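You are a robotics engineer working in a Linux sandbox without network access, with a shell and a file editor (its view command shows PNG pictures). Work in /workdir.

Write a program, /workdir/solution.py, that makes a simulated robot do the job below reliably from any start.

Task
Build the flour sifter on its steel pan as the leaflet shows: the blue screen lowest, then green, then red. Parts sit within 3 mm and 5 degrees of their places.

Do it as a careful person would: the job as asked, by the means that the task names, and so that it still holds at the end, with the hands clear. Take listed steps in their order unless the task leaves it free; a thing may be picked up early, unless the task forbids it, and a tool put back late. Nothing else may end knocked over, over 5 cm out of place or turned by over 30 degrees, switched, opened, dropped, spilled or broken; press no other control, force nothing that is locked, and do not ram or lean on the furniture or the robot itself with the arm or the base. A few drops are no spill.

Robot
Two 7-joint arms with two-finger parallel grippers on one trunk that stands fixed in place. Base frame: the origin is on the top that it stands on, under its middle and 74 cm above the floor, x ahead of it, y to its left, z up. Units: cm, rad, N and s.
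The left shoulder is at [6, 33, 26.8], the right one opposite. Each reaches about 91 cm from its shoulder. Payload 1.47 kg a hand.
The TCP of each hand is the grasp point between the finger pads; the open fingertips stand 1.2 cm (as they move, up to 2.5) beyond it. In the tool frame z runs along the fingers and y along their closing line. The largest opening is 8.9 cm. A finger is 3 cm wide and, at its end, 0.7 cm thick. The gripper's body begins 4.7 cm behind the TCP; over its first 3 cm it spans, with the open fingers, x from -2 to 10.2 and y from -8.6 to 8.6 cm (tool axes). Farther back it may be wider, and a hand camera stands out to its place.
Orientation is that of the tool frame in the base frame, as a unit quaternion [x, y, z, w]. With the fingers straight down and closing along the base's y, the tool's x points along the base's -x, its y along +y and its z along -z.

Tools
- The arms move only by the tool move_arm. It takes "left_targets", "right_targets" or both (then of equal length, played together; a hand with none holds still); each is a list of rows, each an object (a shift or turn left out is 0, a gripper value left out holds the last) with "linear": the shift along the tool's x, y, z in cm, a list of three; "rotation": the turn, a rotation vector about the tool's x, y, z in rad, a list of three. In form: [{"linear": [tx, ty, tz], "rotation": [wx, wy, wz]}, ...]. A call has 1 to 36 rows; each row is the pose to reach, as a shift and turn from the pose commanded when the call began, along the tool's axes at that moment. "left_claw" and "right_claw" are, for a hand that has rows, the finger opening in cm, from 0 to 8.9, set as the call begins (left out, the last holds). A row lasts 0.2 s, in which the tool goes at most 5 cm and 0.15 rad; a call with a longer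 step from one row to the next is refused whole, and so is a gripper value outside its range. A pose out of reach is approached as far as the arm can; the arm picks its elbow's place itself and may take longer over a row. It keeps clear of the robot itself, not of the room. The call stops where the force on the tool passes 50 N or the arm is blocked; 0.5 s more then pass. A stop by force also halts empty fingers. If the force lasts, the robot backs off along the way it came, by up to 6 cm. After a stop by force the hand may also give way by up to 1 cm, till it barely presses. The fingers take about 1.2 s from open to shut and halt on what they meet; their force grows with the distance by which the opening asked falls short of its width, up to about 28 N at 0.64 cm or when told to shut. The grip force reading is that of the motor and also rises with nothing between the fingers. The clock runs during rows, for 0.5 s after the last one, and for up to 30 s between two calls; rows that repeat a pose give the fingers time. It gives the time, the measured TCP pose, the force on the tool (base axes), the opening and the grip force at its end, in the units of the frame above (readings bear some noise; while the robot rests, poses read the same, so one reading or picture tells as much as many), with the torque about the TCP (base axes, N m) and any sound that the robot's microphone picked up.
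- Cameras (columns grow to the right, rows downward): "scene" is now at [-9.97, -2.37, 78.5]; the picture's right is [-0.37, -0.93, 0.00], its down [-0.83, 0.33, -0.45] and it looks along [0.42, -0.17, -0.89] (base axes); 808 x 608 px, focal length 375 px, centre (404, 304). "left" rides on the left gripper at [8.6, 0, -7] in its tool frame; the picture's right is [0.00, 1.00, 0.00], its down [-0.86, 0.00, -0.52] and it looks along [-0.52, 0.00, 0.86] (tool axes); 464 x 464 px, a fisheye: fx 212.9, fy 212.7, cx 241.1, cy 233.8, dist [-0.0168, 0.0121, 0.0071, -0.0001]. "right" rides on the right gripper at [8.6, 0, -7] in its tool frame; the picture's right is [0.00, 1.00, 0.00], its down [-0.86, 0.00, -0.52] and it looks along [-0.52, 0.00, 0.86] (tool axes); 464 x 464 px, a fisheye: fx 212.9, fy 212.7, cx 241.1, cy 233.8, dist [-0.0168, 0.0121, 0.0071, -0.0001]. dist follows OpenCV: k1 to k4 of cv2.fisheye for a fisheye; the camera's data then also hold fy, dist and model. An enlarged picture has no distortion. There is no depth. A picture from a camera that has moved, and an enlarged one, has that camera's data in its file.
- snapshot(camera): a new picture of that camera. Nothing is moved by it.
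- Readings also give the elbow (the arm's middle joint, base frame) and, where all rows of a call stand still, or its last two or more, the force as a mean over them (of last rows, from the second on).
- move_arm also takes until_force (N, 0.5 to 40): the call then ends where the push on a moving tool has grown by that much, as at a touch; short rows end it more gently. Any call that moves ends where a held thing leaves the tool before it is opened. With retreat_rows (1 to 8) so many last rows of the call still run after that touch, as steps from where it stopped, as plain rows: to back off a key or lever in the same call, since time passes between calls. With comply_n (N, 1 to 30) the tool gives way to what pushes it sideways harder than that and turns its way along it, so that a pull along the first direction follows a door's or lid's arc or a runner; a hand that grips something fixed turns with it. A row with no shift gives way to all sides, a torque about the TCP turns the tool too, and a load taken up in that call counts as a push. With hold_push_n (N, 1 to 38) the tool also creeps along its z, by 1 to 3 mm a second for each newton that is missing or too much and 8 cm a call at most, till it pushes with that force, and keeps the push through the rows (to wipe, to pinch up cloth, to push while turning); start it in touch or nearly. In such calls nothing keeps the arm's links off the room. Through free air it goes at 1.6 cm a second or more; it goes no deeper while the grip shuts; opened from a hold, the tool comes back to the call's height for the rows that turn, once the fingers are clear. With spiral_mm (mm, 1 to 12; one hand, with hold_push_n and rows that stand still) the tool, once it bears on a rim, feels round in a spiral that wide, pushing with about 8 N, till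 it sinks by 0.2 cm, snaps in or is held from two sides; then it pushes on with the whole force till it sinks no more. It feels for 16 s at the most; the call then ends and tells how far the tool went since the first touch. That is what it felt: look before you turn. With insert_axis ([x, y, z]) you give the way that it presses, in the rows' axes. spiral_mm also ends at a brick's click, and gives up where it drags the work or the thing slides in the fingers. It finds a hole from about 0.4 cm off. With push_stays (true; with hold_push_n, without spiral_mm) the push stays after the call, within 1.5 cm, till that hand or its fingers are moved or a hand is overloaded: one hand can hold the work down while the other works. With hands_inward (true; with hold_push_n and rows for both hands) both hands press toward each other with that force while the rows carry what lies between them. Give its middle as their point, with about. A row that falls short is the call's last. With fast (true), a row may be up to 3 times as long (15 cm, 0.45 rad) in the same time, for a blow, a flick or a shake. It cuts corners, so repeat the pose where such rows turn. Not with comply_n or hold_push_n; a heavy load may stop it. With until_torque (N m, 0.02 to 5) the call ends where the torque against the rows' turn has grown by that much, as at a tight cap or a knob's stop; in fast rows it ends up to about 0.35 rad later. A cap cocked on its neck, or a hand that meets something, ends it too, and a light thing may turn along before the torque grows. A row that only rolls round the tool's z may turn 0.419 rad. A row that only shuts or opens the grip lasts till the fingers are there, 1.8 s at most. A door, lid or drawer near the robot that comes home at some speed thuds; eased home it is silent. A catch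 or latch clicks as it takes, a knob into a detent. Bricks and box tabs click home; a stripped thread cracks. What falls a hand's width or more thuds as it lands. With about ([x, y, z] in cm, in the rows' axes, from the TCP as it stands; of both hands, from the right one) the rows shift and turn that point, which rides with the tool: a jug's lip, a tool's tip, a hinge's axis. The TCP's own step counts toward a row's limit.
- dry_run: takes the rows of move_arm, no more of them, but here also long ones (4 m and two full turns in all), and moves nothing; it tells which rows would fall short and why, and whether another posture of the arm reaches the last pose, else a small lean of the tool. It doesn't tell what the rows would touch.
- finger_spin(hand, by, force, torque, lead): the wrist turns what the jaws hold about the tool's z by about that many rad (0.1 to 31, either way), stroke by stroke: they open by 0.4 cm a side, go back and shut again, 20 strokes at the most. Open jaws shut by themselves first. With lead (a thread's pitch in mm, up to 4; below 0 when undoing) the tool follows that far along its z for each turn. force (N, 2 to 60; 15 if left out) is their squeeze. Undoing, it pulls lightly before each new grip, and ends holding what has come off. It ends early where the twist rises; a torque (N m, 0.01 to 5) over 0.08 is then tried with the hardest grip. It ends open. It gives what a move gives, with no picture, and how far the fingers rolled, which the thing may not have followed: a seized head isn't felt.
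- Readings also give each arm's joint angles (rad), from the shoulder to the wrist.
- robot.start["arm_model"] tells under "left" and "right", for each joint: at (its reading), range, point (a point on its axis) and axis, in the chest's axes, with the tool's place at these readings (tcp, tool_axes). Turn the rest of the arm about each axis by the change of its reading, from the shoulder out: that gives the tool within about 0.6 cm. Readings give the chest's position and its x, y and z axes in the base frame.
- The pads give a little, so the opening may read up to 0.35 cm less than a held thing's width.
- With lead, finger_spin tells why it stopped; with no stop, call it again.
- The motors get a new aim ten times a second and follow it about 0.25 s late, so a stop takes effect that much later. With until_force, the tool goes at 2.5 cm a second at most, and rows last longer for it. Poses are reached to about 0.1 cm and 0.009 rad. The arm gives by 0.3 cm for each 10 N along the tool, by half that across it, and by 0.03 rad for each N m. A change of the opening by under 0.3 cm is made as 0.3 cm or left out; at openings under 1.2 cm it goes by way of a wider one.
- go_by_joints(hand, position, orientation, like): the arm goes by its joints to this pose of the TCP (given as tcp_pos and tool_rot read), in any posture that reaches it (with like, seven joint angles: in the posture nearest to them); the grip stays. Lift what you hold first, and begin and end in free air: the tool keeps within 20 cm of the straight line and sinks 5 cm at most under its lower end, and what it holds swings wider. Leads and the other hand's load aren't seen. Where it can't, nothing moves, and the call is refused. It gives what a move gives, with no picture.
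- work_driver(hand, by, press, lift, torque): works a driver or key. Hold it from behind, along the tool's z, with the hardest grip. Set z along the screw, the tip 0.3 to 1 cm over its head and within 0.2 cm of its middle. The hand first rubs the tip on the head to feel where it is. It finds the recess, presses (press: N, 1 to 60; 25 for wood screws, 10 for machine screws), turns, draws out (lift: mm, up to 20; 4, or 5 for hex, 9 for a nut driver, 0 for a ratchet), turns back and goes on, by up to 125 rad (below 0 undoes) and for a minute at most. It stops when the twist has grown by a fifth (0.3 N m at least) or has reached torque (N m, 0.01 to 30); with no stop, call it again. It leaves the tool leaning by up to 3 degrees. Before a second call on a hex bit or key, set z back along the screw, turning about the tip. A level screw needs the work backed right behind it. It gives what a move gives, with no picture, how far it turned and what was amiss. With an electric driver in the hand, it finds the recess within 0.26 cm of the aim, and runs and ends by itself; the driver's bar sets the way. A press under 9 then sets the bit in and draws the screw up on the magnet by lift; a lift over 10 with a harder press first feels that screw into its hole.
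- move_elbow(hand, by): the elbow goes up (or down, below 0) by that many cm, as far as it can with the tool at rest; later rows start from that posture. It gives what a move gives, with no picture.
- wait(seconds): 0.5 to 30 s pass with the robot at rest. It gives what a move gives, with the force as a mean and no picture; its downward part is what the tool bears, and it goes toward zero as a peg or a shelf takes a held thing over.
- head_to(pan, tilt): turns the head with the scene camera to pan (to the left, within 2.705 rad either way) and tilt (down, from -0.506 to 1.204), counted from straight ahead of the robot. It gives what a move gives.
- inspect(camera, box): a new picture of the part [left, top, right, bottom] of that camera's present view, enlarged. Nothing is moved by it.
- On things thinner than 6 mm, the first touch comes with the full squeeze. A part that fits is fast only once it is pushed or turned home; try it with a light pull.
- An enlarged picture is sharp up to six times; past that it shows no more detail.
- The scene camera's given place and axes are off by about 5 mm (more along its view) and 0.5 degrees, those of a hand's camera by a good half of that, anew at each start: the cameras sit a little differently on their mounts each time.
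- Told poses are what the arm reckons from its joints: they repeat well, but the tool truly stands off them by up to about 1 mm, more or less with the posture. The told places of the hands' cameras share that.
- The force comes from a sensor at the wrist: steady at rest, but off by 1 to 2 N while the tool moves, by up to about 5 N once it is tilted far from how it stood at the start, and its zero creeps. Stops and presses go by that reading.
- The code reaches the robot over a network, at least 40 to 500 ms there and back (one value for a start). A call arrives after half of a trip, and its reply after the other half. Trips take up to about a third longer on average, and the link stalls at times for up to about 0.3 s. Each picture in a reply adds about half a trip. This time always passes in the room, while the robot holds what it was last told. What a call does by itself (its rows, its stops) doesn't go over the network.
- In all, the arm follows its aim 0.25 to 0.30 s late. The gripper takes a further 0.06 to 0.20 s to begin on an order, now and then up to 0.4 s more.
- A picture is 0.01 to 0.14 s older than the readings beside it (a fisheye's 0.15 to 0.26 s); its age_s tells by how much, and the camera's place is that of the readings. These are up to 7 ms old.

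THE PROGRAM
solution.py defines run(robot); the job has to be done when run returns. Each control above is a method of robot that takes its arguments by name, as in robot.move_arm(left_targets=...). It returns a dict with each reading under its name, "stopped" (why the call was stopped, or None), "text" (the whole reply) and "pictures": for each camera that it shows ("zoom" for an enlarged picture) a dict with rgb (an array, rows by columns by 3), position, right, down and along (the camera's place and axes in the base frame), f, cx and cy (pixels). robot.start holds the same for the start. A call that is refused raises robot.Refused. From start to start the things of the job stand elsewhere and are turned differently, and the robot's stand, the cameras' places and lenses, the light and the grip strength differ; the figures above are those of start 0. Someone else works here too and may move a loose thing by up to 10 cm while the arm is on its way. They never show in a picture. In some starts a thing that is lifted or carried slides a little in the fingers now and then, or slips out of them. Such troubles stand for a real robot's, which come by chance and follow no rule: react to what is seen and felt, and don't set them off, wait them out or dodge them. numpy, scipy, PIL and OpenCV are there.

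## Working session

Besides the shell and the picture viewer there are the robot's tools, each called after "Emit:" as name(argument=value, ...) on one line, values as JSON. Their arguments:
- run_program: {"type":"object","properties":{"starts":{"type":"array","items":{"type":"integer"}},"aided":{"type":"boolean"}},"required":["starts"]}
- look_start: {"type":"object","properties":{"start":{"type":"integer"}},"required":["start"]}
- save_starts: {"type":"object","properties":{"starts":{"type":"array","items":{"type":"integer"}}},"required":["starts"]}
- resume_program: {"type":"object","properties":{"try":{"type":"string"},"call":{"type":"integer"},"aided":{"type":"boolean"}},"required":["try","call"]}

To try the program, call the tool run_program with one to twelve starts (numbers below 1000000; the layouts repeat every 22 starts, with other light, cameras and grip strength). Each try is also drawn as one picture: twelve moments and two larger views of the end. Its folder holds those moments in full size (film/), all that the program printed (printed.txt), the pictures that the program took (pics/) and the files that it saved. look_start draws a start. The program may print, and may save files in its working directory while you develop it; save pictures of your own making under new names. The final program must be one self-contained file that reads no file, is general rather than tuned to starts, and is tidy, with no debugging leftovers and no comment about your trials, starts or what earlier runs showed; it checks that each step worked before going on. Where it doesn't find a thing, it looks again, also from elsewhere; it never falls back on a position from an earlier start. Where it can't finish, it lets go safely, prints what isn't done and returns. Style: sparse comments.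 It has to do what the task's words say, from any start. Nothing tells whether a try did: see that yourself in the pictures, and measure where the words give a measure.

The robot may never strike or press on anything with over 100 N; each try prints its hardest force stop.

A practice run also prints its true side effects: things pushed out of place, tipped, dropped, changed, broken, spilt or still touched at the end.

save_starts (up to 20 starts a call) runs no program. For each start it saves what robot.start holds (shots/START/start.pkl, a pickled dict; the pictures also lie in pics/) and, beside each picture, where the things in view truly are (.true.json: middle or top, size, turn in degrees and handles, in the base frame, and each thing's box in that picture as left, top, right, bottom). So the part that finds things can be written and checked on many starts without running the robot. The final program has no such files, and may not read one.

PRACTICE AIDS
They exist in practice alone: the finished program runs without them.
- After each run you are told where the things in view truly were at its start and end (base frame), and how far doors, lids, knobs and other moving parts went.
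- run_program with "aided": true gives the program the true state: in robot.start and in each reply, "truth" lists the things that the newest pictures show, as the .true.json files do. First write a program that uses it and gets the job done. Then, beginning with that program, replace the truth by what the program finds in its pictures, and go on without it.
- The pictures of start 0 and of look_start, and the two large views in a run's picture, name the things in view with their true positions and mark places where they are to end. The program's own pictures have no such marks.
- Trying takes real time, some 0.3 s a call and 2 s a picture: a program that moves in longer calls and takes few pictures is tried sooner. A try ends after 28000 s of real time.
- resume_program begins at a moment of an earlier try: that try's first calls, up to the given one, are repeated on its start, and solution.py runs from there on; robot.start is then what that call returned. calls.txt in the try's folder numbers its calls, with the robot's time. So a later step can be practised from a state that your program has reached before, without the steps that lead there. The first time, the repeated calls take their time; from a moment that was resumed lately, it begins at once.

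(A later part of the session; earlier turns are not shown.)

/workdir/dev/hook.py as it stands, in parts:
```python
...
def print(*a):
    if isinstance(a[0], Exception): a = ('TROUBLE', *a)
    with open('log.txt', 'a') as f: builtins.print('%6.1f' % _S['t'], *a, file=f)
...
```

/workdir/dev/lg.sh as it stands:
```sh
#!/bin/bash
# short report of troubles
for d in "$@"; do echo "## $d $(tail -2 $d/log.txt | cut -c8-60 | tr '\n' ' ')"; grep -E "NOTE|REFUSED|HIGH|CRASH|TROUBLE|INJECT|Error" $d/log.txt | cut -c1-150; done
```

Emit:
run_program(starts=[200,201,202,203,204,205,206,207,208,209,210])

```text
start 200: the program ran to its end; ended at 474 s after 261 calls; force stops 0; side effects: none; picture: runs/026_start200/film.png
truly, at the start (base frame, cm): sifter pan middle [26.6, -2.1, 1.8], turned 50.0 degrees; sieve frame middle [15.4, 19.2, 2.0], turned -176.0 degrees; fine screen middle [37.2, -36.9, 1.1], turned 127.0 degrees; sweeper middle [12.7, 6.6, 0.8], turned -179.0 degrees; sieve frame middle [10.9, -8.8, 2.0], turned -5.0 degrees; medium screen middle [40.4, 2.1, 1.1], turned -137.0 degrees; sweeper middle [6.0, -20.7, 0.8], turned -167.0 degrees; sieve frame middle [34.1, 16.5, 2.0], turned -124.0 degrees; coarse screen middle [23.5, -35.5, 1.1], turned -49.0 degrees; sweeper middle [21.8, -20.8, 0.8], turned -15.0 degrees; sifter lid middle [35.7, -16.6, 1.5], turned -78.0 degrees; flour sifter leaflet middle [58.4, -8.0, 13.3], turned -90.0 degrees; spindle middle [36.5, 32.8, 8.1], turned -90.0 degrees
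truly, at the end (base frame, cm): sifter pan middle [26.6, -2.1, 1.8], turned 50.0 degrees; sieve frame middle [26.6, -2.1, 8.2], turned 171.0 degrees; fine screen middle [26.6, -2.1, 5.0], turned 169.0 degrees; sweeper middle [25.9, -1.9, 5.1], turned 166.0 degrees; sieve frame middle [26.6, -2.1, 4.9], turned 3.0 degrees; medium screen middle [26.7, -2.1, 8.3], turned -137.0 degrees; sieve frame middle [26.6, -2.1, 11.5], turned -140.0 degrees; coarse screen middle [26.5, -2.1, 11.6], turned -5.0 degrees; sweeper middle [27.4, -2.0, 8.4], turned 0.0 degrees; sifter lid middle [26.5, -2.1, 14.3], turned -62.0 degrees

start 201: the program ran to its end; ended at 383 s after 221 calls; force stops 0; side effects: none; picture: runs/026_start201/film.png
truly, at the start (base frame, cm): sifter pan middle [45.2, -18.5, 1.8], turned 12.0 degrees; sieve frame middle [25.8, 14.3, 2.0], turned 84.0 degrees; fine screen middle [19.2, 2.5, 1.1], turned 116.0 degrees; sweeper middle [36.3, 23.3, 0.8], turned 60.0 degrees; sieve frame middle [32.7, 2.5, 2.0], turned 161.0 degrees; medium screen middle [59.1, 27.9, 1.1], turned 100.0 degrees; sweeper middle [33.3, -11.2, 0.8], turned -7.0 degrees; sieve frame middle [24.8, 32.0, 2.0], turned -63.0 degrees; coarse screen middle [21.2, -16.5, 1.1], turned 61.0 degrees; sweeper middle [42.4, 14.1, 0.8], turned -105.0 degrees; sifter lid middle [46.9, 2.0, 1.5], turned 163.0 degrees; flour sifter leaflet middle [63.7, 0.3, 13.3], turned -90.0 degrees; spindle middle [41.5, 42.8, 8.1], turned -90.0 degrees; light switch rocker middle [73.4, -50.0, 45.3], turned to 7.0 degrees (shut -7.0, open 7.0)
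truly, at the end (base frame, cm): sifter pan middle [45.2, -18.5, 1.8], turned 12.0 degrees; sieve frame middle [45.2, -18.4, 8.2], turned 41.0 degrees; fine screen middle [45.2, -18.4, 5.0], turned 86.0 degrees; sweeper middle [45.8, -18.0, 11.7], turned 30.0 degrees; sieve frame middle [45.2, -18.4, 4.9], turned 131.0 degrees; medium screen middle [45.2, -18.4, 8.3], turned 99.0 degrees; sweeper middle [45.9, -18.5, 5.1], turned -7.0 degrees; sieve frame middle [45.2, -18.4, 11.5], turned -64.0 degrees; coarse screen middle [45.2, -18.4, 11.6], turned 46.0 degrees; sweeper middle [44.9, -19.1, 8.4], turned -119.0 degrees; sifter lid middle [45.2, -18.4, 14.3], turned 148.0 degrees
truly, parts that move: light switch rocker turns from -7 (shut) to 7 (open) degrees: 7 at the start, 7 to 7 on the way, 7 at the end

start 202: the program ran to its end; ended at 315 s after 219 calls; force stops 0; side effects: none; picture: runs/026_start202/film.png
truly, at the start (base frame, cm): sifter pan middle [14.2, 5.9, 1.8], turned -72.0 degrees; sieve frame middle [15.4, 21.5, 2.0], turned 49.0 degrees; fine screen middle [29.0, -6.1, 1.1], turned -105.0 degrees; sweeper middle [42.4, 19.2, 0.8], turned 164.0 degrees; sieve frame middle [11.8, -10.7, 2.0], turned -165.0 degrees; medium screen middle [31.0, 18.7, 1.1], turned 57.0 degrees; sweeper middle [41.2, -15.5, 0.8], turned -169.0 degrees; sieve frame middle [29.7, 33.1, 2.0], turned -102.0 degrees; coarse screen middle [26.7, -17.7, 1.1], turned -82.0 degrees; sweeper middle [35.2, 4.8, 0.8], turned 135.0 degrees; sifter lid middle [43.5, -5.0, 1.5], turned -90.0 degrees; flour sifter leaflet middle [58.4, 2.0, 13.3], turned -90.0 degrees; spindle middle [36.5, 42.8, 8.1], turned -90.0 degrees; spindle holder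 middle [36.5, 42.8, 1.5], turned -90.0 degrees
truly, at the end (base frame, cm): sifter pan middle [14.2, 5.9, 1.8], turned -72.0 degrees; sieve frame middle [14.3, 5.9, 8.2], turned 48.0 degrees; fine screen middle [14.3, 5.9, 5.0], turned -75.0 degrees; sweeper middle [13.7, 6.5, 11.7], turned 134.0 degrees; sieve frame middle [14.3, 5.9, 4.9], turned -170.0 degrees; medium screen middle [14.3, 5.8, 8.3], turned 72.0 degrees; sweeper middle [13.9, 5.3, 5.1], turned -124.0 degrees; sieve frame middle [14.2, 5.9, 11.5], turned -56.0 degrees; coarse screen middle [14.2, 5.9, 11.6], turned -82.0 degrees; sweeper middle [13.5, 5.8, 8.4], turned 179.0 degrees; sifter lid middle [14.2, 5.9, 14.3], turned -120.0 degrees

start 203: the program ran to its end; ended at 453 s after 254 calls; force stops 0; side effects: none; picture: runs/026_start203/film.png
truly, at the start (base frame, cm): sifter pan middle [36.5, -4.9, 1.8], turned -94.0 degrees; sieve frame middle [21.3, 3.1, 2.0], turned 151.0 degrees; fine screen middle [28.9, -19.3, 1.1], turned -74.0 degrees; sweeper middle [33.6, 5.6, 0.8], turned 148.0 degrees; sieve frame middle [15.4, -11.9, 2.0], turned -57.0 degrees; medium screen middle [52.4, 28.9, 1.1], turned 120.0 degrees; sweeper middle [49.5, -30.4, 0.8], turned -156.0 degrees; sieve frame middle [31.3, 17.5, 2.0], turned 105.0 degrees; coarse screen middle [34.0, -32.1, 1.1], turned -64.0 degrees; sweeper middle [42.2, 9.5, 0.8], turned 90.0 degrees; sifter lid middle [48.5, -10.0, 1.5], turned -90.0 degrees; flour sifter leaflet middle [64.0, -1.8, 13.3], turned -89.0 degrees
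truly, at the end (base frame, cm): sifter pan middle [36.5, -4.9, 1.8], turned -94.0 degrees; sieve frame middle [36.5, -4.9, 4.9], turned 141.0 degrees; fine screen middle [36.6, -4.8, 5.0], turned -56.0 degrees; sweeper middle [36.0, -4.4, 11.7], turned 133.0 degrees; sieve frame middle [36.5, -4.9, 8.2], turned -72.0 degrees; medium screen middle [36.5, -4.9, 8.3], turned 90.0 degrees; sweeper middle [36.3, -5.5, 5.1], turned -110.0 degrees; sieve frame middle [36.5, -4.9, 11.5], turned 93.0 degrees; coarse screen middle [36.5, -4.9, 11.6], turned -33.0 degrees; sweeper middle [37.0, -4.3, 8.4], turned 45.0 degrees; sifter lid middle [36.5, -4.9, 14.3], turned -86.0 degrees

start 204: the program ran to its end; ended at 341 s after 227 calls; force stops 0; side effects: none; picture: runs/026_start204/film.png
truly, at the start (base frame, cm): sifter pan middle [27.6, 3.0, 1.8], turned 89.0 degrees; sieve frame middle [10.0, 10.3, 2.0], turned -101.0 degrees; fine screen middle [28.7, -8.1, 1.1], turned -99.0 degrees; sweeper middle [48.3, 32.3, 0.8], turned -166.0 degrees; sieve frame middle [13.7, -4.9, 2.0], turned -149.0 degrees; medium screen middle [32.5, 16.1, 1.1], turned -114.0 degrees; sweeper middle [36.5, -26.6, 0.8], turned 169.0 degrees; sieve frame middle [21.6, 35.3, 2.0], turned 78.0 degrees; coarse screen middle [12.4, -20.6, 1.1], turned -41.0 degrees; sweeper middle [22.3, 20.2, 0.8], turned -11.0 degrees; sifter lid middle [42.9, 0.0, 1.5], turned -99.0 degrees; flour sifter leaflet middle [58.5, 1.7, 13.3], turned -90.0 degrees; light switch rocker middle [68.4, -50.0, 45.3], turned to 7.0 degrees (shut -7.0, open 7.0); spindle middle [36.5, 42.8, 8.1], turned -90.0 degrees
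truly, at the end (base frame, cm): sifter pan middle [27.6, 3.0, 1.8], turned 89.0 degrees; sieve frame middle [27.5, 3.0, 4.9], turned -113.0 degrees; fine screen middle [27.5, 3.0, 5.0], turned -99.0 degrees; sweeper middle [26.7, 3.2, 11.7], turned 165.0 degrees; sieve frame middle [27.5, 3.0, 8.2], turned -147.0 degrees; medium screen middle [27.5, 3.0, 8.3], turned -84.0 degrees; sweeper middle [26.9, 2.6, 5.1], turned -147.0 degrees; sieve frame middle [27.5, 3.0, 11.5], turned 110.0 degrees; coarse screen middle [27.4, 3.0, 11.6], turned -41.0 degrees; sweeper middle [28.2, 2.7, 8.4], turned -13.0 degrees; sifter lid middle [27.5, 3.0, 14.3], turned -98.0 degrees
truly, parts that move: light switch rocker turns from -7 (shut) to 7 (open) degrees: 7 at the start, 7 to 7 on the way, 7 at the end

start 205: the program ran to its end; ended at 404 s after 224 calls; force stops 0; side effects: none; picture: runs/026_start205/film.png
truly, at the start (base frame, cm): sifter pan middle [35.1, 2.3, 1.8], turned -83.0 degrees; sieve frame middle [21.3, 12.5, 2.0], turned -64.0 degrees; fine screen middle [35.5, -9.9, 1.1], turned -94.0 degrees; sweeper middle [11.4, 15.3, 0.8], turned -179.0 degrees; sieve frame middle [13.8, -3.8, 2.0], turned 171.0 degrees; medium screen middle [35.7, 15.7, 1.1], turned -62.0 degrees; sweeper middle [41.0, -20.0, 0.8], turned 139.0 degrees; sieve frame middle [49.6, 32.4, 2.0], turned -175.0 degrees; coarse screen middle [29.1, -27.5, 1.1], turned -14.0 degrees; sweeper middle [46.0, 18.6, 0.8], turned -87.0 degrees; sifter lid middle [48.5, -5.0, 1.5], turned -90.0 degrees; flour sifter leaflet middle [64.2, 1.1, 13.3], turned -90.0 degrees; spindle middle [41.5, 42.8, 8.1], turned -90.0 degrees
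truly, at the end (base frame, cm): sifter pan middle [35.1, 2.3, 1.8], turned -83.0 degrees; sieve frame middle [35.1, 2.3, 8.2], turned -60.0 degrees; fine screen middle [35.1, 2.3, 5.0], turned -79.0 degrees; sweeper middle [34.3, 2.4, 11.7], turned 166.0 degrees; sieve frame middle [35.1, 2.3, 4.9], turned -153.0 degrees; medium screen middle [35.1, 2.2, 8.3], turned -60.0 degrees; sweeper middle [34.4, 2.5, 8.4], turned 153.0 degrees; sieve frame middle [35.1, 2.3, 11.5], turned -176.0 degrees; coarse screen middle [35.1, 2.3, 11.6], turned 13.0 degrees; sweeper middle [35.3, 1.6, 5.1], turned -72.0 degrees; sifter lid middle [35.0, 2.3, 14.3], turned -90.0 degrees
truly, parts that move: light switch rocker turns from -7 (shut) to 7 (open) degrees: 7 at the start, 7 to 7 on the way, 7 at the end

start 206: the program ran to its end; ended at 317 s after 219 calls; force stops 0; side effects: none; picture: runs/026_start206/film.png
truly, at the start (base frame, cm): sifter pan middle [31.1, 1.7, 1.8], turned -178.0 degrees; sieve frame middle [12.2, 10.2, 2.0], turned -108.0 degrees; fine screen middle [32.0, -10.4, 1.1], turned -99.0 degrees; sweeper middle [49.5, 31.3, 0.8], turned 11.0 degrees; sieve frame middle [13.5, -4.0, 2.0], turned -118.0 degrees; medium screen middle [27.7, 15.5, 1.1], turned -82.0 degrees; sweeper middle [32.4, -24.9, 0.8], turned 172.0 degrees; sieve frame middle [19.9, 27.8, 2.0], turned -177.0 degrees; coarse screen middle [10.8, -17.9, 1.1], turned -94.0 degrees; sweeper middle [39.9, 14.2, 0.8], turned 166.0 degrees; sifter lid middle [43.5, -5.0, 1.5], turned -90.0 degrees; flour sifter leaflet middle [58.4, 2.0, 13.3], turned -90.0 degrees
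truly, at the end (base frame, cm): sifter pan middle [31.1, 1.7, 1.8], turned -178.0 degrees; sieve frame middle [31.2, 1.8, 8.2], turned -92.0 degrees; fine screen middle [31.2, 1.8, 5.0], turned -99.0 degrees; sweeper middle [31.8, 1.6, 8.4], turned -19.0 degrees; sieve frame middle [31.2, 1.8, 4.9], turned -94.0 degrees; medium screen middle [31.2, 1.8, 8.3], turned -97.0 degrees; sweeper middle [30.5, 1.6, 11.7], turned -158.0 degrees; sieve frame middle [31.2, 1.8, 11.5], turned -175.0 degrees; coarse screen middle [31.2, 1.8, 11.6], turned -94.0 degrees; sweeper middle [30.6, 2.2, 5.1], turned 151.0 degrees; sifter lid middle [31.2, 1.8, 14.3], turned -90.0 degrees

start 207: the program ran to its end; ended at 366 s after 245 calls; force stops 0; side effects: none; picture: runs/026_start207/film.png
truly, at the start (base frame, cm): sifter pan middle [35.2, -4.0, 1.8], turned -88.0 degrees; sieve frame middle [21.3, 0.8, 2.0], turned -154.0 degrees; fine screen middle [47.4, -26.3, 1.1], turned -180.0 degrees; sweeper middle [46.0, 26.1, 0.8], turned -96.0 degrees; sieve frame middle [20.7, -11.5, 2.0], turned 85.0 degrees; medium screen middle [35.1, 13.9, 1.1], turned -98.0 degrees; sweeper middle [32.5, -14.5, 0.8], turned -58.0 degrees; sieve frame middle [23.2, 26.5, 2.0], turned 97.0 degrees; coarse screen middle [27.7, -35.8, 1.1], turned -70.0 degrees; sweeper middle [47.2, 11.0, 0.8], turned -140.0 degrees; sifter lid middle [46.6, -5.9, 1.5], turned 177.0 degrees; flour sifter leaflet middle [63.4, -3.0, 13.3], turned -90.0 degrees; spindle middle [41.5, 37.8, 8.1], turned -90.0 degrees; spindle holder middle [41.5, 37.8, 1.5], turned -90.0 degrees
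truly, at the end (base frame, cm): sifter pan middle [35.2, -4.0, 1.8], turned -88.0 degrees; sieve frame middle [35.2, -4.1, 4.9], turned -172.0 degrees; fine screen middle [35.2, -4.1, 5.0], turned -149.0 degrees; sweeper middle [34.9, -4.8, 8.4], turned -111.0 degrees; sieve frame middle [35.2, -4.1, 8.2], turned 100.0 degrees; medium screen middle [35.2, -4.1, 8.3], turned -98.0 degrees; sweeper middle [36.0, -4.1, 11.7], turned 1.0 degrees; sieve frame middle [35.2, -4.1, 11.5], turned 155.0 degrees; coarse screen middle [35.3, -4.1, 11.6], turned -25.0 degrees; sweeper middle [34.7, -4.6, 5.1], turned -141.0 degrees; sifter lid middle [35.2, -4.1, 14.3], turned 177.0 degrees

start 208: the program ran to its end; ended at 318 s after 219 calls; force stops 0; side effects: none; picture: runs/026_start208/film.png
truly, at the start (base frame, cm): sifter pan middle [26.6, 6.0, 1.8], turned -48.0 degrees; sieve frame middle [5.8, 16.5, 2.0], turned -24.0 degrees; fine screen middle [27.5, -13.4, 1.1], turned -63.0 degrees; sweeper middle [18.9, 18.5, 0.8], turned 26.0 degrees; sieve frame middle [12.8, -11.7, 2.0], turned -2.0 degrees; medium screen middle [40.8, 13.6, 1.1], turned -147.0 degrees; sweeper middle [37.9, -19.6, 0.8], turned -179.0 degrees; sieve frame middle [39.4, 29.9, 2.0], turned 94.0 degrees; coarse screen middle [29.1, -27.2, 1.1], turned 174.0 degrees; sweeper middle [13.6, -1.7, 0.8], turned -167.0 degrees; sifter lid middle [43.5, -5.0, 1.5], turned -90.0 degrees; flour sifter leaflet middle [58.4, 2.0, 13.3], turned -90.0 degrees
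truly, at the end (base frame, cm): sifter pan middle [26.7, 6.0, 1.8], turned -48.0 degrees; sieve frame middle [26.6, 6.0, 11.5], turned -22.0 degrees; fine screen middle [26.6, 6.0, 5.0], turned -63.0 degrees; sweeper middle [27.4, 6.2, 11.7], turned 10.0 degrees; sieve frame middle [26.7, 6.0, 8.2], turned 31.0 degrees; medium screen middle [26.7, 6.0, 8.3], turned -163.0 degrees; sweeper middle [26.0, 5.7, 8.4], turned -150.0 degrees; sieve frame middle [26.6, 6.1, 4.9], turned 50.0 degrees; coarse screen middle [26.7, 6.1, 11.6], turned -141.0 degrees; sifter lid middle [26.6, 6.0, 14.3], turned -75.0 degrees

start 209: the program ran to its end; ended at 351 s after 217 calls; force stops 0; side effects: none; picture: runs/026_start209/film.png
truly, at the start (base frame, cm): sifter pan middle [27.7, 5.4, 1.8], turned 86.0 degrees; sieve frame middle [16.4, 6.5, 2.0], turned 85.0 degrees; fine screen middle [41.7, -7.5, 1.1], turned -65.0 degrees; sweeper middle [20.2, 16.6, 0.8], turned -74.0 degrees; sieve frame middle [15.9, -7.1, 2.0], turned -108.0 degrees; medium screen middle [35.5, 22.1, 1.1], turned -176.0 degrees; sweeper middle [38.9, -29.4, 0.8], turned -96.0 degrees; sieve frame middle [22.5, 33.7, 2.0], turned 15.0 degrees; coarse screen middle [28.2, -32.2, 1.1], turned 15.0 degrees; sweeper middle [19.8, -21.4, 0.8], turned 136.0 degrees; sifter lid middle [40.7, 6.0, 1.5], turned -34.0 degrees; flour sifter leaflet middle [58.5, 5.2, 13.3], turned -90.0 degrees
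truly, at the end (base frame, cm): sifter pan middle [27.6, 5.4, 1.8], turned 86.0 degrees; sieve frame middle [27.6, 5.5, 8.2], turned 114.0 degrees; fine screen middle [27.6, 5.5, 5.0], turned -65.0 degrees; sweeper middle [27.6, 4.7, 11.7], turned -88.0 degrees; sieve frame middle [27.6, 5.5, 4.9], turned -92.0 degrees; medium screen middle [27.7, 5.5, 8.3], turned 168.0 degrees; sweeper middle [28.2, 4.9, 8.4], turned -48.0 degrees; sieve frame middle [27.7, 5.5, 11.5], turned 48.0 degrees; coarse screen middle [27.6, 5.4, 11.6], turned 75.0 degrees; sweeper middle [27.0, 5.9, 5.1], turned 152.0 degrees; sifter lid middle [27.6, 5.4, 14.3], turned -19.0 degrees

start 210: the program ran to its end; ended at 373 s after 247 calls; force stops 0; side effects: none; picture: runs/026_start210/film.png
truly, at the start (base frame, cm): sifter pan middle [32.4, 0.1, 1.8], turned 3.0 degrees; sieve frame middle [17.5, 12.2, 2.0], turned 135.0 degrees; fine screen middle [31.5, -18.0, 1.1], turned -77.0 degrees; sweeper middle [47.8, 12.0, 0.8], turned -110.0 degrees; sieve frame middle [10.5, -16.6, 2.0], turned 79.0 degrees; medium screen middle [37.2, 18.9, 1.1], turned 161.0 degrees; sweeper middle [46.3, -21.1, 0.8], turned 131.0 degrees; sieve frame middle [24.1, 29.5, 2.0], turned 141.0 degrees; coarse screen middle [32.8, -37.9, 1.1], turned 91.0 degrees; sweeper middle [16.3, -2.1, 0.8], turned 35.0 degrees; sifter lid middle [46.7, -4.0, 1.5], turned -98.0 degrees; flour sifter leaflet middle [63.4, -3.0, 13.3], turned -90.0 degrees; light switch rocker middle [73.4, -55.0, 45.3], turned to 7.0 degrees (shut -7.0, open 7.0); spindle middle [41.5, 37.8, 8.1], turned -90.0 degrees; spindle holder middle [41.5, 37.8, 1.5], turned -90.0 degrees
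truly, at the end (base frame, cm): sifter pan middle [32.4, 0.1, 1.8], turned 3.0 degrees; sieve frame middle [32.4, 0.2, 4.9], turned 122.0 degrees; fine screen middle [32.5, 0.2, 5.0], turned -76.0 degrees; sweeper middle [32.3, -0.5, 11.7], turned -110.0 degrees; sieve frame middle [32.4, 0.2, 8.2], turned 109.0 degrees; medium screen middle [32.4, 0.2, 8.3], turned 145.0 degrees; sweeper middle [32.0, 0.8, 8.4], turned 122.0 degrees; sieve frame middle [32.4, 0.1, 11.5], turned 140.0 degrees; coarse screen middle [32.5, 0.2, 11.6], turned 136.0 degrees; sweeper middle [32.9, 0.8, 5.1], turned 48.0 degrees; sifter lid middle [32.5, 0.2, 14.3], turned -98.0 degrees
truly, parts that move: light switch rocker turns from -7 (shut) to 7 (open) degrees: 7 at the start, 7 to 7 on the way, 7 at the end
```

```bash
cd /workdir; dev/lg.sh runs/026*; ls; ls *.png dev/*.png 2>/dev/null | head -50
```

```text
## runs/026_start200 The sifter is built. cpu 18.0 
  40.6 TROUBLE the fingers met something on the way down to the frame
  87.0    seat False [0.02 0.03 0.51] HIGH
  95.0    seat False [-0.07 -0.02  0.46] HIGH
 102.9    seat False [-0.   -0.04  0.44] HIGH
## runs/026_start201 The sifter is built. cpu 16.5 
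## runs/026_start202 The sifter is built. cpu 14.8 
## runs/026_start203 The sifter is built. cpu 18.3 
 375.8    NOTE move_arm stopped in row 6 (right hand): the held thing left the tool; the commanded pose is now the measured one []
 375.8 TROUBLE right arm: stopped in row 6 (right hand): the held thing left the tool; the commanded pose is now the measured one
## runs/026_start204 The sifter is built. cpu 15.3 
## runs/026_start205 The sifter is built. cpu 15.2 
## runs/026_start206 The sifter is built. cpu 14.3 
## runs/026_start207 The sifter is built. cpu 17.1 
  38.3 TROUBLE the frame is not between the fingers
## runs/026_start208 The sifter is built. cpu 14.9 
## runs/026_start209 The sifter is built. cpu 14.6 
## runs/026_start210 The sifter is built. cpu 16.8 
  62.7 TROUBLE the fingers met something on the way down to the blue screen
dev
m.png
m2.png
pics
runs
shots
solution.py
start0
summ.py
m.png
m2.png
```

View /workdir/runs/026_start200/film.png

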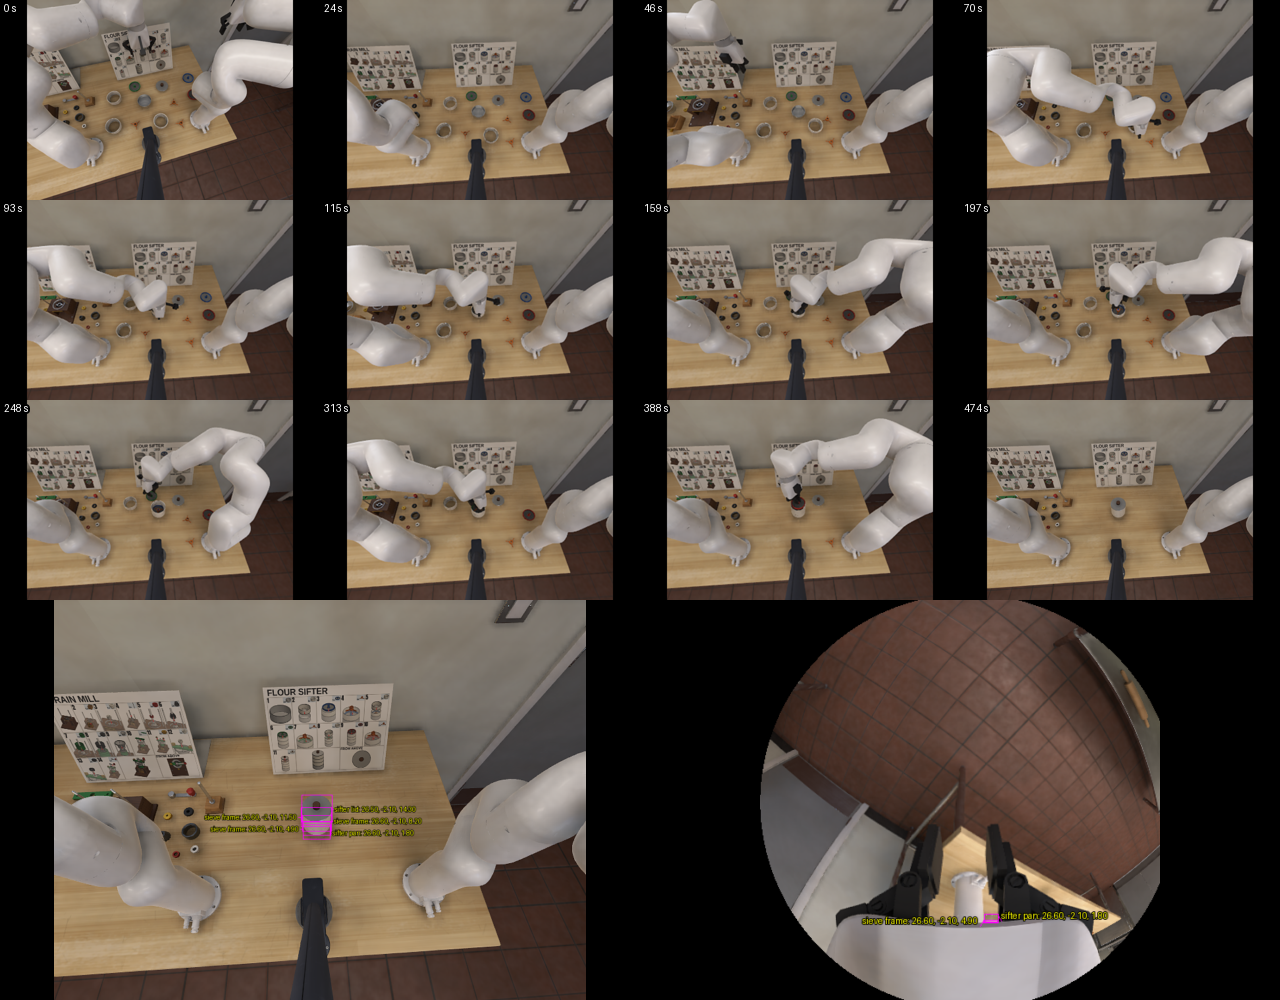

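```bash
cd /workdir; awk '$1<135' runs/026_start200/log.txt | cut -c1-220; echo; awk '$1>350' runs/026_start203/log.txt | cut -c1-220
```

```text
  20.3   view 1 stack [25.6 -1. ] green screen[39.  3.] red screen[ 23. -34.] blue screen[ 36. -35.] lid[ 35. -15.] sweeper[ 20. -20.] frame[10. -8.] frame[33. 18.] frame[15. 20.] sweeper[  6. -20.] sweeper[13.  8.] miss
  20.3   leaflets (np.float64(47.80000000000005), [array([-27.8,  14.4]), array([40.6, 54.4])]) clutter [[51.0, 50.0, 3.0], [42.0, 44.0, 2.0], [36.0, 34.0, 4.0], [32.0, 49.0, 1.0], [26.0, 42.0, 1.0]]
  26.6 == 1 frame left grasp [14.38 -6.73  4.5  -1.31  0.  ] put [29.17  1.06  7.4  -1.05  0.  ] clear 3.7
  30.3    route [14. -7. 11.] [30.  3. 11.] [39. 27. 21.] gap 0.4 cpu 0.10
  35.8    fit 2 frame [11.   -8.26 -0.32] d [ 0.6  -0.46 -0.32] tilt [ 0.1 -0.5] f 500 score 0.72
  40.6 TROUBLE the fingers met something on the way down to the frame
  54.6   view 3 stack [25.6 -1. ] green screen[39.  3.] red screen[ 23. -34.] blue screen[ 36. -35.] lid[ 35. -15.] sweeper[ 20. -20.] frame[ 16. -11.] frame[33. 18.] frame[15. 20.] sweeper[  6. -20.] sweeper[13.  8.] mi
  54.6   leaflets (np.float64(47.80000000000005), [array([-27.8,  14.4]), array([40.6, 54.4])]) clutter [[51.0, 50.0, 3.0], [42.0, 44.0, 2.0], [36.0, 34.0, 4.0], [32.0, 49.0, 1.0]]
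  61.9 == 1 frame left grasp [ 12.08 -11.2    4.5   -1.57   0.  ] put [21.48 -1.    7.4  -1.57  0.  ] clear 4.2
  64.6    route [ 12. -11.  11.] [28.  0. 11.] [39. 27. 21.] gap 0.2 cpu 0.12
  70.3    fit 4 frame [ 16.93 -11.7   -0.24] d [ 0.73 -0.5   0.04] tilt [ 0.1 -0.3] f 516 score 0.66
  77.9    route [ 13. -12.  12.] [15. -7. 12.] [21.  5. 10.] gap 1.5 cpu 0.27
  81.8    fit 5 pan [26.8  -1.63 -0.25] d [ 1.21 -0.63  0.01] tilt [ 0.3 -0.3] f 354 score 0.66
  81.8    drift [0. 0.] true 
  81.8    fit 6 frame [25.73  5.04  5.38] d [0.15 0.45 0.02] tilt [ 0.  -0.5] f 354 score 0.60
  81.8    held [-0.45 -0.15 -0.02] o 0.55
  87.0    fit 7 frame [26.82 -1.57  3.19] d [0.06 0.21 0.05] tilt [ 0.  -0.9] f 358 score 0.58
  87.0    held [-0.21 -0.06 -0.05] o 0.55
  87.0    seat False [0.02 0.03 0.51] HIGH
  89.6    fit 8 pan [26.79 -1.62 -0.28] d [-0.02  0.01 -0.03] tilt [ 0.3 -0.3] f 327 score 0.63
  89.6    drift [-0.01  0.01] true 
  89.6    fit 9 frame [25.79  5.06  5.34] d [0.07 0.21 0.  ] tilt [ 0.2 -0.5] f 359 score 0.61
  89.6    held [-0.21 -0.07 -0.  ] o 0.55
  95.0    fit 10 frame [26.8  -1.67  3.15] d [0.05 0.18 0.07] tilt [ 0.  -0.5] f 359 score 0.61
  95.0    held [-0.18 -0.05 -0.07] o 0.55
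  95.0    seat False [-0.07 -0.02  0.46] HIGH
  97.5    fit 11 pan [26.77 -1.63 -0.26] d [-0.02 -0.01  0.  ] tilt [ 0.3 -0.3] f 332 score 0.64
  97.5    drift [-0.03 -0.  ] true 
  97.5    fit 12 frame [25.72  4.97  5.43] d [0.03 0.18 0.03] tilt [ 0.  -0.7] f 359 score 0.59
  97.5    held [-0.18 -0.03 -0.03] o 0.55
 102.9    fit 13 frame [26.77 -1.55  3.08] d [0.08 0.22 0.03] tilt [ 0.3 -0.7] f 360 score 0.59
 102.9    held [-0.22 -0.08 -0.03] o 0.55
 102.9    seat False [-0.   -0.04  0.44] HIGH
 105.5    fit 14 pan [26.84 -1.56 -0.28] d [ 0.06  0.08 -0.02] tilt [ 0.3 -0.3] f 328 score 0.62
 105.5    drift [0.03 0.07] true 
 105.5    fit 15 frame [25.72  5.11  4.69] d [ 0.07  0.26 -0.63] tilt [-0.  -0.2] f 359 score 0.61
 105.5    held [-0.27 -0.08  0.62] o 0.53
 111.0    seat True [ 0.03  0.03 -0.01] 
 114.3    fit 16 frame [26.85 -1.61  2.64] d [ 0.01 -0.06  0.02] tilt [ 0.1 -0.4] f 639 score 0.65
 114.3    fit 17 pan [26.86 -1.6   3.04] d [ 0.02 -0.04  0.  ] tilt [ 0.3 -0.5] f 544 score 0.61
 114.3    drift [0.05 0.04] true 
 132.5 == 2 blue screen right grasp [ 36.2 -35.4   3.2   0.    0. ] put [26.76 -1.87  7.1   0.79  0.  ] clear 6.0

 350.4    seat True [-0.03 -0.04 -0.09] 
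 353.9    fit 48 sweeper [37.01 -4.52 11.51] d [0.16 0.08 0.16] tilt [-0.4 -0. ] f 1442 score 0.80
 353.9    fit 49 pan [36.86 -4.67 10.32] d [ 0.01 -0.01 -0.03] tilt [-0.2 -0.1] f 522 score 0.67
 353.9    drift [-0.04 -0.06] true 
 359.4 == 10 lid right grasp [48.4  -9.4   3.85 -1.05  0.  ] put [36.44 -5.07 16.65  0.79  0.  ] clear 2.7
 361.4    route [48. -9. 12.] [ 46. -15.  12.] [ 39. -27.  21.] gap 3.3 cpu 0.06
 366.4    fit 50 lid [ 48.63 -10.5    0.65] d [ 0.05 -0.76  0.04] tilt [0.1 0.4] f 480 score 0.66
 373.7    route [ 48. -10.   9.] [ 49. -10.   9.] [33. -9. 19.] gap 1.5 cpu 0.19
 375.8    NOTE move_arm stopped in row 6 (right hand): the held thing left the tool; the commanded pose is now the measured one []
 375.8 TROUBLE right arm: stopped in row 6 (right hand): the held thing left the tool; the commanded pose is now the measured one
 392.0   view 51 stack [36.44 -5.07]  missing ['lid']
 392.0   leaflets (np.float64(54.400000000000055), [array([-22.4,  19.6]), array([44.4, 52.6])]) clutter [[74.0, 51.0, 1.0], [57.0, 52.0, 1.0], [48.0, 48.0, 2.0], [42.0, 38.0, 4.0], [40.0, 47.0, 2.0]]
 396.5   view 52 stack [36.44 -5.07]  missing ['lid']
 399.8   view 53 stack [36.44 -5.07] lid[51. -8.] missing []
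 406.1    route [36. -5. 23.] [ 37. -12.  23.] [ 39. -27.  21.] gap 7.0 cpu 0.03
 409.6    fit 54 sweeper [36.83 -4.71 11.68] d [0.11 0.09 0.17] tilt [-0.2 -0.1] f 1731 score 0.83
 409.6    fit 55 pan [36.73 -4.81 10.48] d [ 0.01 -0.01 -0.03] tilt [-0.1 -0.1] f 641 score 0.70
 409.6    drift [-0.04 -0.07] true 
 415.6 == 10 lid right grasp [50.6  -8.4   3.85  0.79  0.  ] put [36.45 -5.07 16.65  0.79  0.  ] clear 1.1
 418.2    route [51. -8. 12.] [ 47. -14.  12.] [ 39. -27.  21.] gap 2.4 cpu 0.06
 422.4    fit 56 lid [50.47 -8.45  0.64] d [-0.41 -0.32  0.03] tilt [-0.3  0.2] f 480 score 0.63
 429.4    route [50. -9.  9.] [49. -9.  9.] [33. -9. 19.] gap 1.5 cpu 0.17
 433.4    fit 57 pan [36.72 -4.8  10.47] d [-0.01  0.01 -0.04] tilt [0.1 0. ] f 320 score 0.63
 433.4    drift [-0.04 -0.06] true 
 433.4    fit 58 lid [32.79 -8.63 16.02] d [ 0.01 -0.03 -0.01] tilt [-0.5 -0.3] f 330 score 0.61
 433.4    held [-0.01  0.03  0.01] o 2.19
 439.0    seat True [0.04 0.02 0.02] 
 442.2    fit 59 lid [36.79 -4.77 13.39] d [0.07 0.04 0.02] tilt [-0.2  0.2] f 597 score 0.65
 453.3 The sifter is built.
 453.3 cpu 18.3
```

```bash
cd /workdir; ls runs/026_start200 | head -20; grep -n "" runs/026_start200/calls.txt | sed -n 25,75p | cut -c1-330
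```

```text
calls.txt
d001_view.pkl
d002_fit_frame.pkl
d003_view.pkl
d004_fit_frame.pkl
d005_fit_pan.pkl
d006_fit_frame.pkl
d007_fit_frame.pkl
d008_fit_pan.pkl
d009_fit_frame.pkl
d010_fit_frame.pkl
d011_fit_pan.pkl
d012_fit_frame.pkl
d013_fit_frame.pkl
d014_fit_pan.pkl
d015_fit_frame.pkl
d016_fit_frame.pkl
d017_fit_pan.pkl
d018_fit_blue.pkl
d019_fit_pan.pkl
25:25 54.9 s inspect
26:26 59.2 s go_by_joints
27:27 61.9 s go_by_joints
28:28 62.7 s dry_run
29:29 64.6 s move_arm
30:30 70.3 s move_arm
31:31 70.7 s inspect
32:32 71.4 s dry_run
33:33 73.0 s move_arm
34:34 76.1 s move_arm
35:35 77.9 s move_arm
36:36 81.8 s move_arm
37:37 82.2 s inspect
38:38 82.9 s inspect
39:39 85.0 s move_arm
40:40 87.0 s move_arm
41:41 87.4 s inspect
42:42 89.6 s move_arm
43:43 90.0 s inspect
44:44 90.7 s inspect
45:45 92.9 s move_arm
46:46 95.0 s move_arm
47:47 95.4 s inspect
48:48 97.5 s move_arm
49:49 97.9 s inspect
50:50 98.6 s inspect
51:51 100.8 s move_arm
52:52 102.9 s move_arm
53:53 103.3 s inspect
54:54 105.5 s move_arm
55:55 105.9 s inspect
56:56 106.5 s inspect
57:57 108.7 s move_arm
58:58 111.0 s move_arm
59:59 112.6 s move_arm
60:60 114.3 s move_arm
61:61 114.6 s inspect
62:62 115.3 s inspect
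63:63 116.0 s dry_run
64:64 118.3 s move_arm
65:65 120.1 s go_by_joints
66:66 122.7 s go_by_joints
67:67 126.1 s go_by_joints
68:68 129.2 s go_by_joints
69:69 132.5 s go_by_joints
70:70 133.3 s dry_run
71:71 135.3 s move_arm
72:72 138.9 s move_arm
73:73 139.3 s inspect
74:74 140.1 s dry_run
75:75 141.5 s move_arm
```

```bash
cd /workdir; cat > solution.py <<'EOF'
import numpy as np
def run(robot):
    def show(tag, r):
        print(tag, r['left_tcp_pos'], 'F', r['left_wrist_force'], 'M', r['left_moment'], 'o', r['left_opening'], r.get('stopped'), 'elbow', r['left_elbow'], r['left_joint angles'])
    show('start', robot.start)
    r = robot.wait(seconds=0.5); show('wait', r)
    for i in range(18):
        r = robot.move_arm(left_targets=[dict(linear=[0, 0, 0.1])] * 3)
        show(i, r)
        if i % 4 == 1:
            t = robot.snapshot(camera='left').get('truth') or []
            print([(x['name'], x['centre']) for x in t if 'pan' in x['name'] or 'frame' in x['name']])
        if np.linalg.norm(r['left_wrist_force']) > 16: break
    robot.snapshot(camera='scene')
EOF
```

```text
(no output)
```

Emit:
resume_program(try="026_start200", call=39, aided=true)

```text
start 200: the program ran to its end; ended at 118 s after 25 calls; force stops 0; side effects: sifter frame1 is still touched; picture: runs/027_start200/film.png
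truly, at the start (base frame, cm): sifter pan middle [26.6, -2.1, 1.8], turned 50.0 degrees; sieve frame middle [15.4, 19.2, 2.0], turned -176.0 degrees; fine screen middle [37.2, -36.9, 1.1], turned 127.0 degrees; sweeper middle [12.7, 6.6, 0.8], turned -179.0 degrees; sieve frame middle [10.9, -8.8, 2.0], turned -5.0 degrees; medium screen middle [40.4, 2.1, 1.1], turned -137.0 degrees; sweeper middle [6.0, -20.7, 0.8], turned -167.0 degrees; sieve frame middle [34.1, 16.5, 2.0], turned -124.0 degrees; coarse screen middle [23.5, -35.5, 1.1], turned -49.0 degrees; sweeper middle [21.8, -20.8, 0.8], turned -15.0 degrees; sifter lid middle [35.7, -16.6, 1.5], turned -78.0 degrees; flour sifter leaflet middle [58.4, -8.0, 13.3], turned -90.0 degrees; spindle middle [36.5, 32.8, 8.1], turned -90.0 degrees
truly, at the end (base frame, cm): sifter pan middle [26.6, -2.1, 1.8], turned 50.0 degrees; sieve frame middle [15.4, 19.2, 2.0], turned -176.0 degrees; fine screen middle [37.2, -36.9, 1.1], turned 127.0 degrees; sweeper middle [12.7, 6.6, 0.8], turned -179.0 degrees; sieve frame middle [26.7, -2.1, 4.9], turned 2.0 degrees; medium screen middle [40.4, 2.1, 1.1], turned -137.0 degrees; sweeper middle [6.0, -20.7, 0.8], turned -167.0 degrees; sieve frame middle [34.1, 16.5, 2.0], turned -124.0 degrees; coarse screen middle [23.5, -35.5, 1.1], turned -49.0 degrees; sweeper middle [21.8, -20.8, 0.8], turned -15.0 degrees; sifter lid middle [35.7, -16.6, 1.5], turned -78.0 degrees; flour sifter leaflet middle [58.4, -8.0, 13.3], turned -90.0 degrees; spindle holder middle [36.5, 32.8, 1.5], turned -90.0 degrees; bush middle [20.5, 36.5, 0.9], turned -90.0 degrees; ring burr middle [26.8, 39.0, 1.2], turned -90.0 degrees
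7.8, 28.59, 56.19] [0.641, -0.017, 0.49, 2.527, 0.016, 0.63, -0.447]
[('sifter pan', [26.6, -2.1, 1.8]), ('sieve frame', [15.4, 19.2, 2.0]), ('sieve frame', [26.7, -2.1, 5.9]), ('sieve frame', [34.1, 16.5, 2.0])]
6 [22.52, -2.1, 8.26] F [-0.2, 0.1, -0.5] M [-0.01, -0.01, 0.0] o 0.55 None elbow [7.92, 28.5, 56.22] [0.641, -0.014, 0.49, 2.529, 0.014, 0.627, -0.445]
7 [22.51, -2.1, 8.14] F [-0.1, 0.1, -0.5] M [-0.01, -0.01, 0.0] o 0.55 None elbow [8.0, 28.41, 56.22] [0.641, -0.01, 0.49, 2.529, 0.01, 0.623, -0.443]
8 [22.53, -2.1, 8.04] F [-0.6, 0.1, -0.7] M [-0.01, -0.07, 0.0] o 0.55 None elbow [8.09, 28.42, 56.09] [0.641, -0.007, 0.49, 2.531, 0.007, 0.62, -0.442]
9 [22.54, -2.11, 8.04] F [-0.1, 0.4, -0.7] M [-0.05, -0.01, 0.0] o 0.55 None elbow [8.09, 28.42, 56.09] [0.641, -0.007, 0.49, 2.531, 0.007, 0.62, -0.442]
[('sifter pan', [26.6, -2.1, 1.8]), ('sieve frame', [15.4, 19.2, 2.0]), ('sieve frame', [26.7, -2.1, 5.5]), ('sieve frame', [34.1, 16.5, 2.0])]
10 [22.52, -2.09, 7.94] F [-0.2, 0.1, -0.5] M [-0.02, -0.01, -0.01] o 0.55 None elbow [8.09, 28.31, 56.09] [0.641, -0.005, 0.49, 2.531, 0.005, 0.614, -0.438]
11 [22.51, -2.14, 7.86] F [-1.1, -0.6, 1.2] M [-0.02, -0.09, -0.04] o 0.55 None elbow [8.2, 28.31, 56.09] [0.641, -0.003, 0.49, 2.532, 0.0, 0.611, -0.435]
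12 [22.5, -2.15, 7.82] F [-1.2, -0.5, 1.8] M [-0.01, -0.12, -0.02] o 0.55 None elbow [8.2, 28.31, 56.09] [0.641, -0.002, 0.492, 2.532, -0.003, 0.611, -0.429]
13 [22.46, -2.17, 7.7] F [-2.6, -0.5, 2.9] M [0.01, -0.22, -0.01] o 0.55 None elbow [8.22, 28.2, 56.08] [0.642, 0.002, 0.492, 2.534, -0.009, 0.604, -0.426]
[('sifter pan', [26.6, -2.1, 1.8]), ('sieve frame', [15.4, 19.2, 2.0]), ('sieve frame', [26.6, -2.1, 5.3]), ('sieve frame', [34.1, 16.5, 2.0])]
14 [22.56, -2.05, 7.46] F [-0.8, -0.7, -0.8] M [-0.06, 0.04, -0.02] o 0.55 None elbow [8.39, 28.08, 56.12] [0.639, 0.009, 0.489, 2.536, -0.003, 0.599, -0.435]
15 [22.56, -2.07, 7.43] F [-0.4, -0.3, 1.6] M [0.03, -0.01, -0.01] o 0.55 None elbow [8.5, 28.09, 56.1] [0.639, 0.01, 0.489, 2.534, -0.007, 0.599, -0.431]
16 [22.57, -2.08, 7.43] F [-0.5, 0.2, 3.0] M [0.05, -0.01, 0.0] o 0.55 None elbow [8.5, 28.09, 56.1] [0.639, 0.01, 0.489, 2.534, -0.009, 0.599, -0.431]
17 [22.57, -2.08, 7.43] F [-0.9, 1.3, 5.6] M [0.09, 0.05, -0.01] o 0.55 None elbow [8.5, 28.11, 56.0] [0.639, 0.01, 0.489, 2.532, -0.007, 0.6, -0.431]
[('sifter pan', [26.6, -2.1, 1.8]), ('sieve frame', [15.4, 19.2, 2.0]), ('sieve frame', [26.7, -2.0, 4.9]), ('sieve frame', [34.1, 16.5, 2.0])]
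```

```bash
cd /workdir; for d in runs/01[5-9]* runs/02*; do [ -f $d/log.txt ] && awk -v d=$d '/==/{n=$4" "$5} /HIGH/{print d, n, $0} /INJECT/{print d, "INJECT"}' $d/log.txt; done | cut -c1-140; echo; cat runs/01[5-9]*/log.txt runs/02*/log.txt | grep -c "seat True"
```

```text
runs/016_start68 INJECT
runs/016_start68 INJECT
runs/016_start68 INJECT
runs/016_start68 INJECT
runs/016_start68 frame right  287.1    seat False [-0.01 -0.06  0.72] HIGH
runs/016_start68 INJECT
runs/016_start68 INJECT
runs/016_start68 sweeper left  577.7    seat False [0.01 0.06 1.73] HIGH
runs/016_start68 INJECT
runs/016_start68 INJECT
runs/016_start68 red screen  708.0    seat False [ 0.01 -0.04  2.92] HIGH
runs/016_start68 INJECT
runs/016_start68 INJECT
runs/016_start69 INJECT
runs/016_start69 INJECT
runs/016_start69 INJECT
runs/016_start69 INJECT
runs/016_start69 frame right  293.4    seat False [0.04 0.08 0.71] HIGH
runs/017_start53 INJECT
runs/017_start53 frame right   47.1    seat False [0.02 0.01 0.71] HIGH
runs/017_start53 INJECT
runs/017_start53 blue screen  483.7    seat False [-0.02  0.07  2.95] HIGH
runs/017_start68 INJECT
runs/017_start68 frame left   44.5    seat False [0.04 0.   0.7 ] HIGH
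runs/017_start68 frame left  330.2    seat False [0.05 0.02 0.95] HIGH
runs/017_start68 frame left  336.7    seat False [ 0.06 -0.02  1.04] HIGH
runs/017_start68 frame left  343.4    seat False [0.02 0.02 1.13] HIGH
runs/017_start68 frame left  349.8    seat False [ 0.   -0.01  1.2 ] HIGH
runs/017_start68 INJECT
runs/017_start68 blue screen  517.2    seat False [-0.01  0.03  2.94] HIGH
runs/018_start53 INJECT
runs/018_start53 frame right   47.7    seat False [-0.02  0.04  0.74] HIGH
runs/018_start53 INJECT
runs/018_start53 INJECT
runs/018_start53 sweeper left  226.2    seat False [-0.03  0.02  1.83] HIGH
runs/018_start53 sweeper right  361.1    seat False [0.01 0.01 0.97] HIGH
runs/018_start53 sweeper right  368.4    seat False [0.08 0.03 0.94] HIGH
runs/018_start53 sweeper right  375.6    seat False [-0.01  0.    0.97] HIGH
runs/018_start53 sweeper right  382.9    seat False [-0.01  0.01  1.  ] HIGH
runs/018_start68 INJECT
runs/018_start68 frame left   44.4    seat False [0.08 0.07 0.74] HIGH
runs/018_start68 INJECT
runs/018_start68 INJECT
runs/018_start68 sweeper right  248.0    seat False [ 0.01 -0.06  1.79] HIGH
runs/018_start68 INJECT
runs/018_start68 INJECT
runs/018_start68 INJECT
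runs/018_start68 frame right  546.5    seat False [0.   0.07 0.72] HIGH
runs/018_start68 INJECT
runs/018_start68 lid right  695.7    seat False [-0.   -0.01  0.72] HIGH
runs/022_start154 frame left  259.9    seat False [-0.01  0.05  0.42] HIGH
runs/022_start154 frame left  266.0    seat False [-0.05  0.02  0.87] HIGH
runs/023_start171 frame right  435.5    seat False [-0.   -0.06  0.21] HIGH
runs/024_start154 frame left  266.5    seat False [0.03 0.   0.43] HIGH
runs/025_start180 frame left  508.9    seat False [-0.06  0.    0.8 ] HIGH
runs/025_start180 frame left  514.7    seat False [-0.04 -0.02  0.82] HIGH
runs/025_start180 frame left  521.2    seat False [ 0.08 -0.05 -0.41] HIGH
runs/026_start200 frame left   87.0    seat False [0.02 0.03 0.51] HIGH
runs/026_start200 frame left   95.0    seat False [-0.07 -0.02  0.46] HIGH
runs/026_start200 frame left  102.9    seat False [-0.   -0.04  0.44] HIGH

743
```

```bash
cd /workdir; cat > solution.py <<'EOF'
import numpy as np
def run(robot):
    def show(tag, r):
        print(tag, r['left_tcp_pos'], 'F', r['left_wrist_force'], 'M', r['left_moment'], 'o', r['left_opening'], r.get('stopped'))
    show('start', robot.start)
    r = robot.start
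    for f in (4, 9):
        d = r['left_tcp_pos'][2] - 6.8
        n = int(d / 0.35) + 1
        r = robot.move_arm(left_targets=[dict(linear=[0, 0, d * (i + 1) / n]) for i in range(n)], until_force=f)
        show(f, r)
        show('wait', robot.wait(seconds=0.5))
        t = robot.snapshot(camera='left').get('truth') or []
        print([(x['name'], x['centre']) for x in t if 'pan' in x['name'] or 'frame' in x['name']])
EOF
```

```text
(no output)
```

Emit:
resume_program(try="026_start200", call=39, aided=true)

```text
start 200: the program ran to its end; ended at 93 s after 6 calls; force stops 0; side effects: sifter frame1 is still touched; picture: runs/028_start200/film.png
truly, at the start (base frame, cm): sifter pan middle [26.6, -2.1, 1.8], turned 50.0 degrees; sieve frame middle [15.4, 19.2, 2.0], turned -176.0 degrees; fine screen middle [37.2, -36.9, 1.1], turned 127.0 degrees; sweeper middle [12.7, 6.6, 0.8], turned -179.0 degrees; sieve frame middle [10.9, -8.8, 2.0], turned -5.0 degrees; medium screen middle [40.4, 2.1, 1.1], turned -137.0 degrees; sweeper middle [6.0, -20.7, 0.8], turned -167.0 degrees; sieve frame middle [34.1, 16.5, 2.0], turned -124.0 degrees; coarse screen middle [23.5, -35.5, 1.1], turned -49.0 degrees; sweeper middle [21.8, -20.8, 0.8], turned -15.0 degrees; sifter lid middle [35.7, -16.6, 1.5], turned -78.0 degrees; flour sifter leaflet middle [58.4, -8.0, 13.3], turned -90.0 degrees; spindle middle [36.5, 32.8, 8.1], turned -90.0 degrees
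truly, at the end (base frame, cm): sifter pan middle [26.6, -2.1, 1.8], turned 50.0 degrees; sieve frame middle [15.4, 19.2, 2.0], turned -176.0 degrees; fine screen middle [37.2, -36.9, 1.1], turned 127.0 degrees; sweeper middle [12.7, 6.6, 0.8], turned -179.0 degrees; sieve frame middle [26.7, -2.1, 5.0], turned 2.0 degrees; medium screen middle [40.4, 2.1, 1.1], turned -137.0 degrees; sweeper middle [6.0, -20.7, 0.8], turned -167.0 degrees; sieve frame middle [34.1, 16.5, 2.0], turned -124.0 degrees; coarse screen middle [23.5, -35.5, 1.1], turned -49.0 degrees; sweeper middle [21.8, -20.8, 0.8], turned -15.0 degrees; sifter lid middle [35.7, -16.6, 1.5], turned -78.0 degrees; flour sifter leaflet middle [58.4, -8.0, 13.3], turned -90.0 degrees; spindle holder middle [36.5, 32.8, 1.5], turned -90.0 degrees; bush middle [20.5, 36.5, 0.9], turned -90.0 degrees; ring burr middle [26.8, 39.0, 1.2], turned -90.0 degrees
start [22.55, -2.14, 8.97] F [-0.2, 0.2, -0.2] M [-0.02, -0.02, 0.0] o 0.55 None
4 [22.48, -2.17, 7.74] F [-1.3, -0.6, 0.6] M [0.03, -0.04, -0.01] o 0.55 stopped in row 6 (left hand): the force on the tool changed by as much as was asked; the commanded pose now lies on the row's line, as far along as the tool got
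wait [22.48, -2.16, 7.74] F [-1.7, -0.9, 0.7] M [0.01, -0.02, -0.03] o 0.55 None
[('sifter pan', [26.6, -2.1, 1.8]), ('sieve frame', [15.4, 19.2, 2.0]), ('sieve frame', [26.6, -2.1, 5.3]), ('sieve frame', [34.1, 16.5, 2.0])]
9 [22.52, -2.08, 7.5] F [-0.8, -0.1, -0.3] M [-0.04, -0.02, -0.02] o 0.55 stopped in row 3 (left hand): the force on the tool changed by as much as was asked; the commanded pose now lies on the row's line, as far along as the tool got
wait [22.51, -2.08, 7.52] F [-0.2, 0.1, -0.7] M [-0.01, -0.02, -0.01] o 0.55 None
[('sifter pan', [26.6, -2.1, 1.8]), ('sieve frame', [15.4, 19.2, 2.0]), ('sieve frame', [26.7, -2.1, 5.0]), ('sieve frame', [34.1, 16.5, 2.0])]
```

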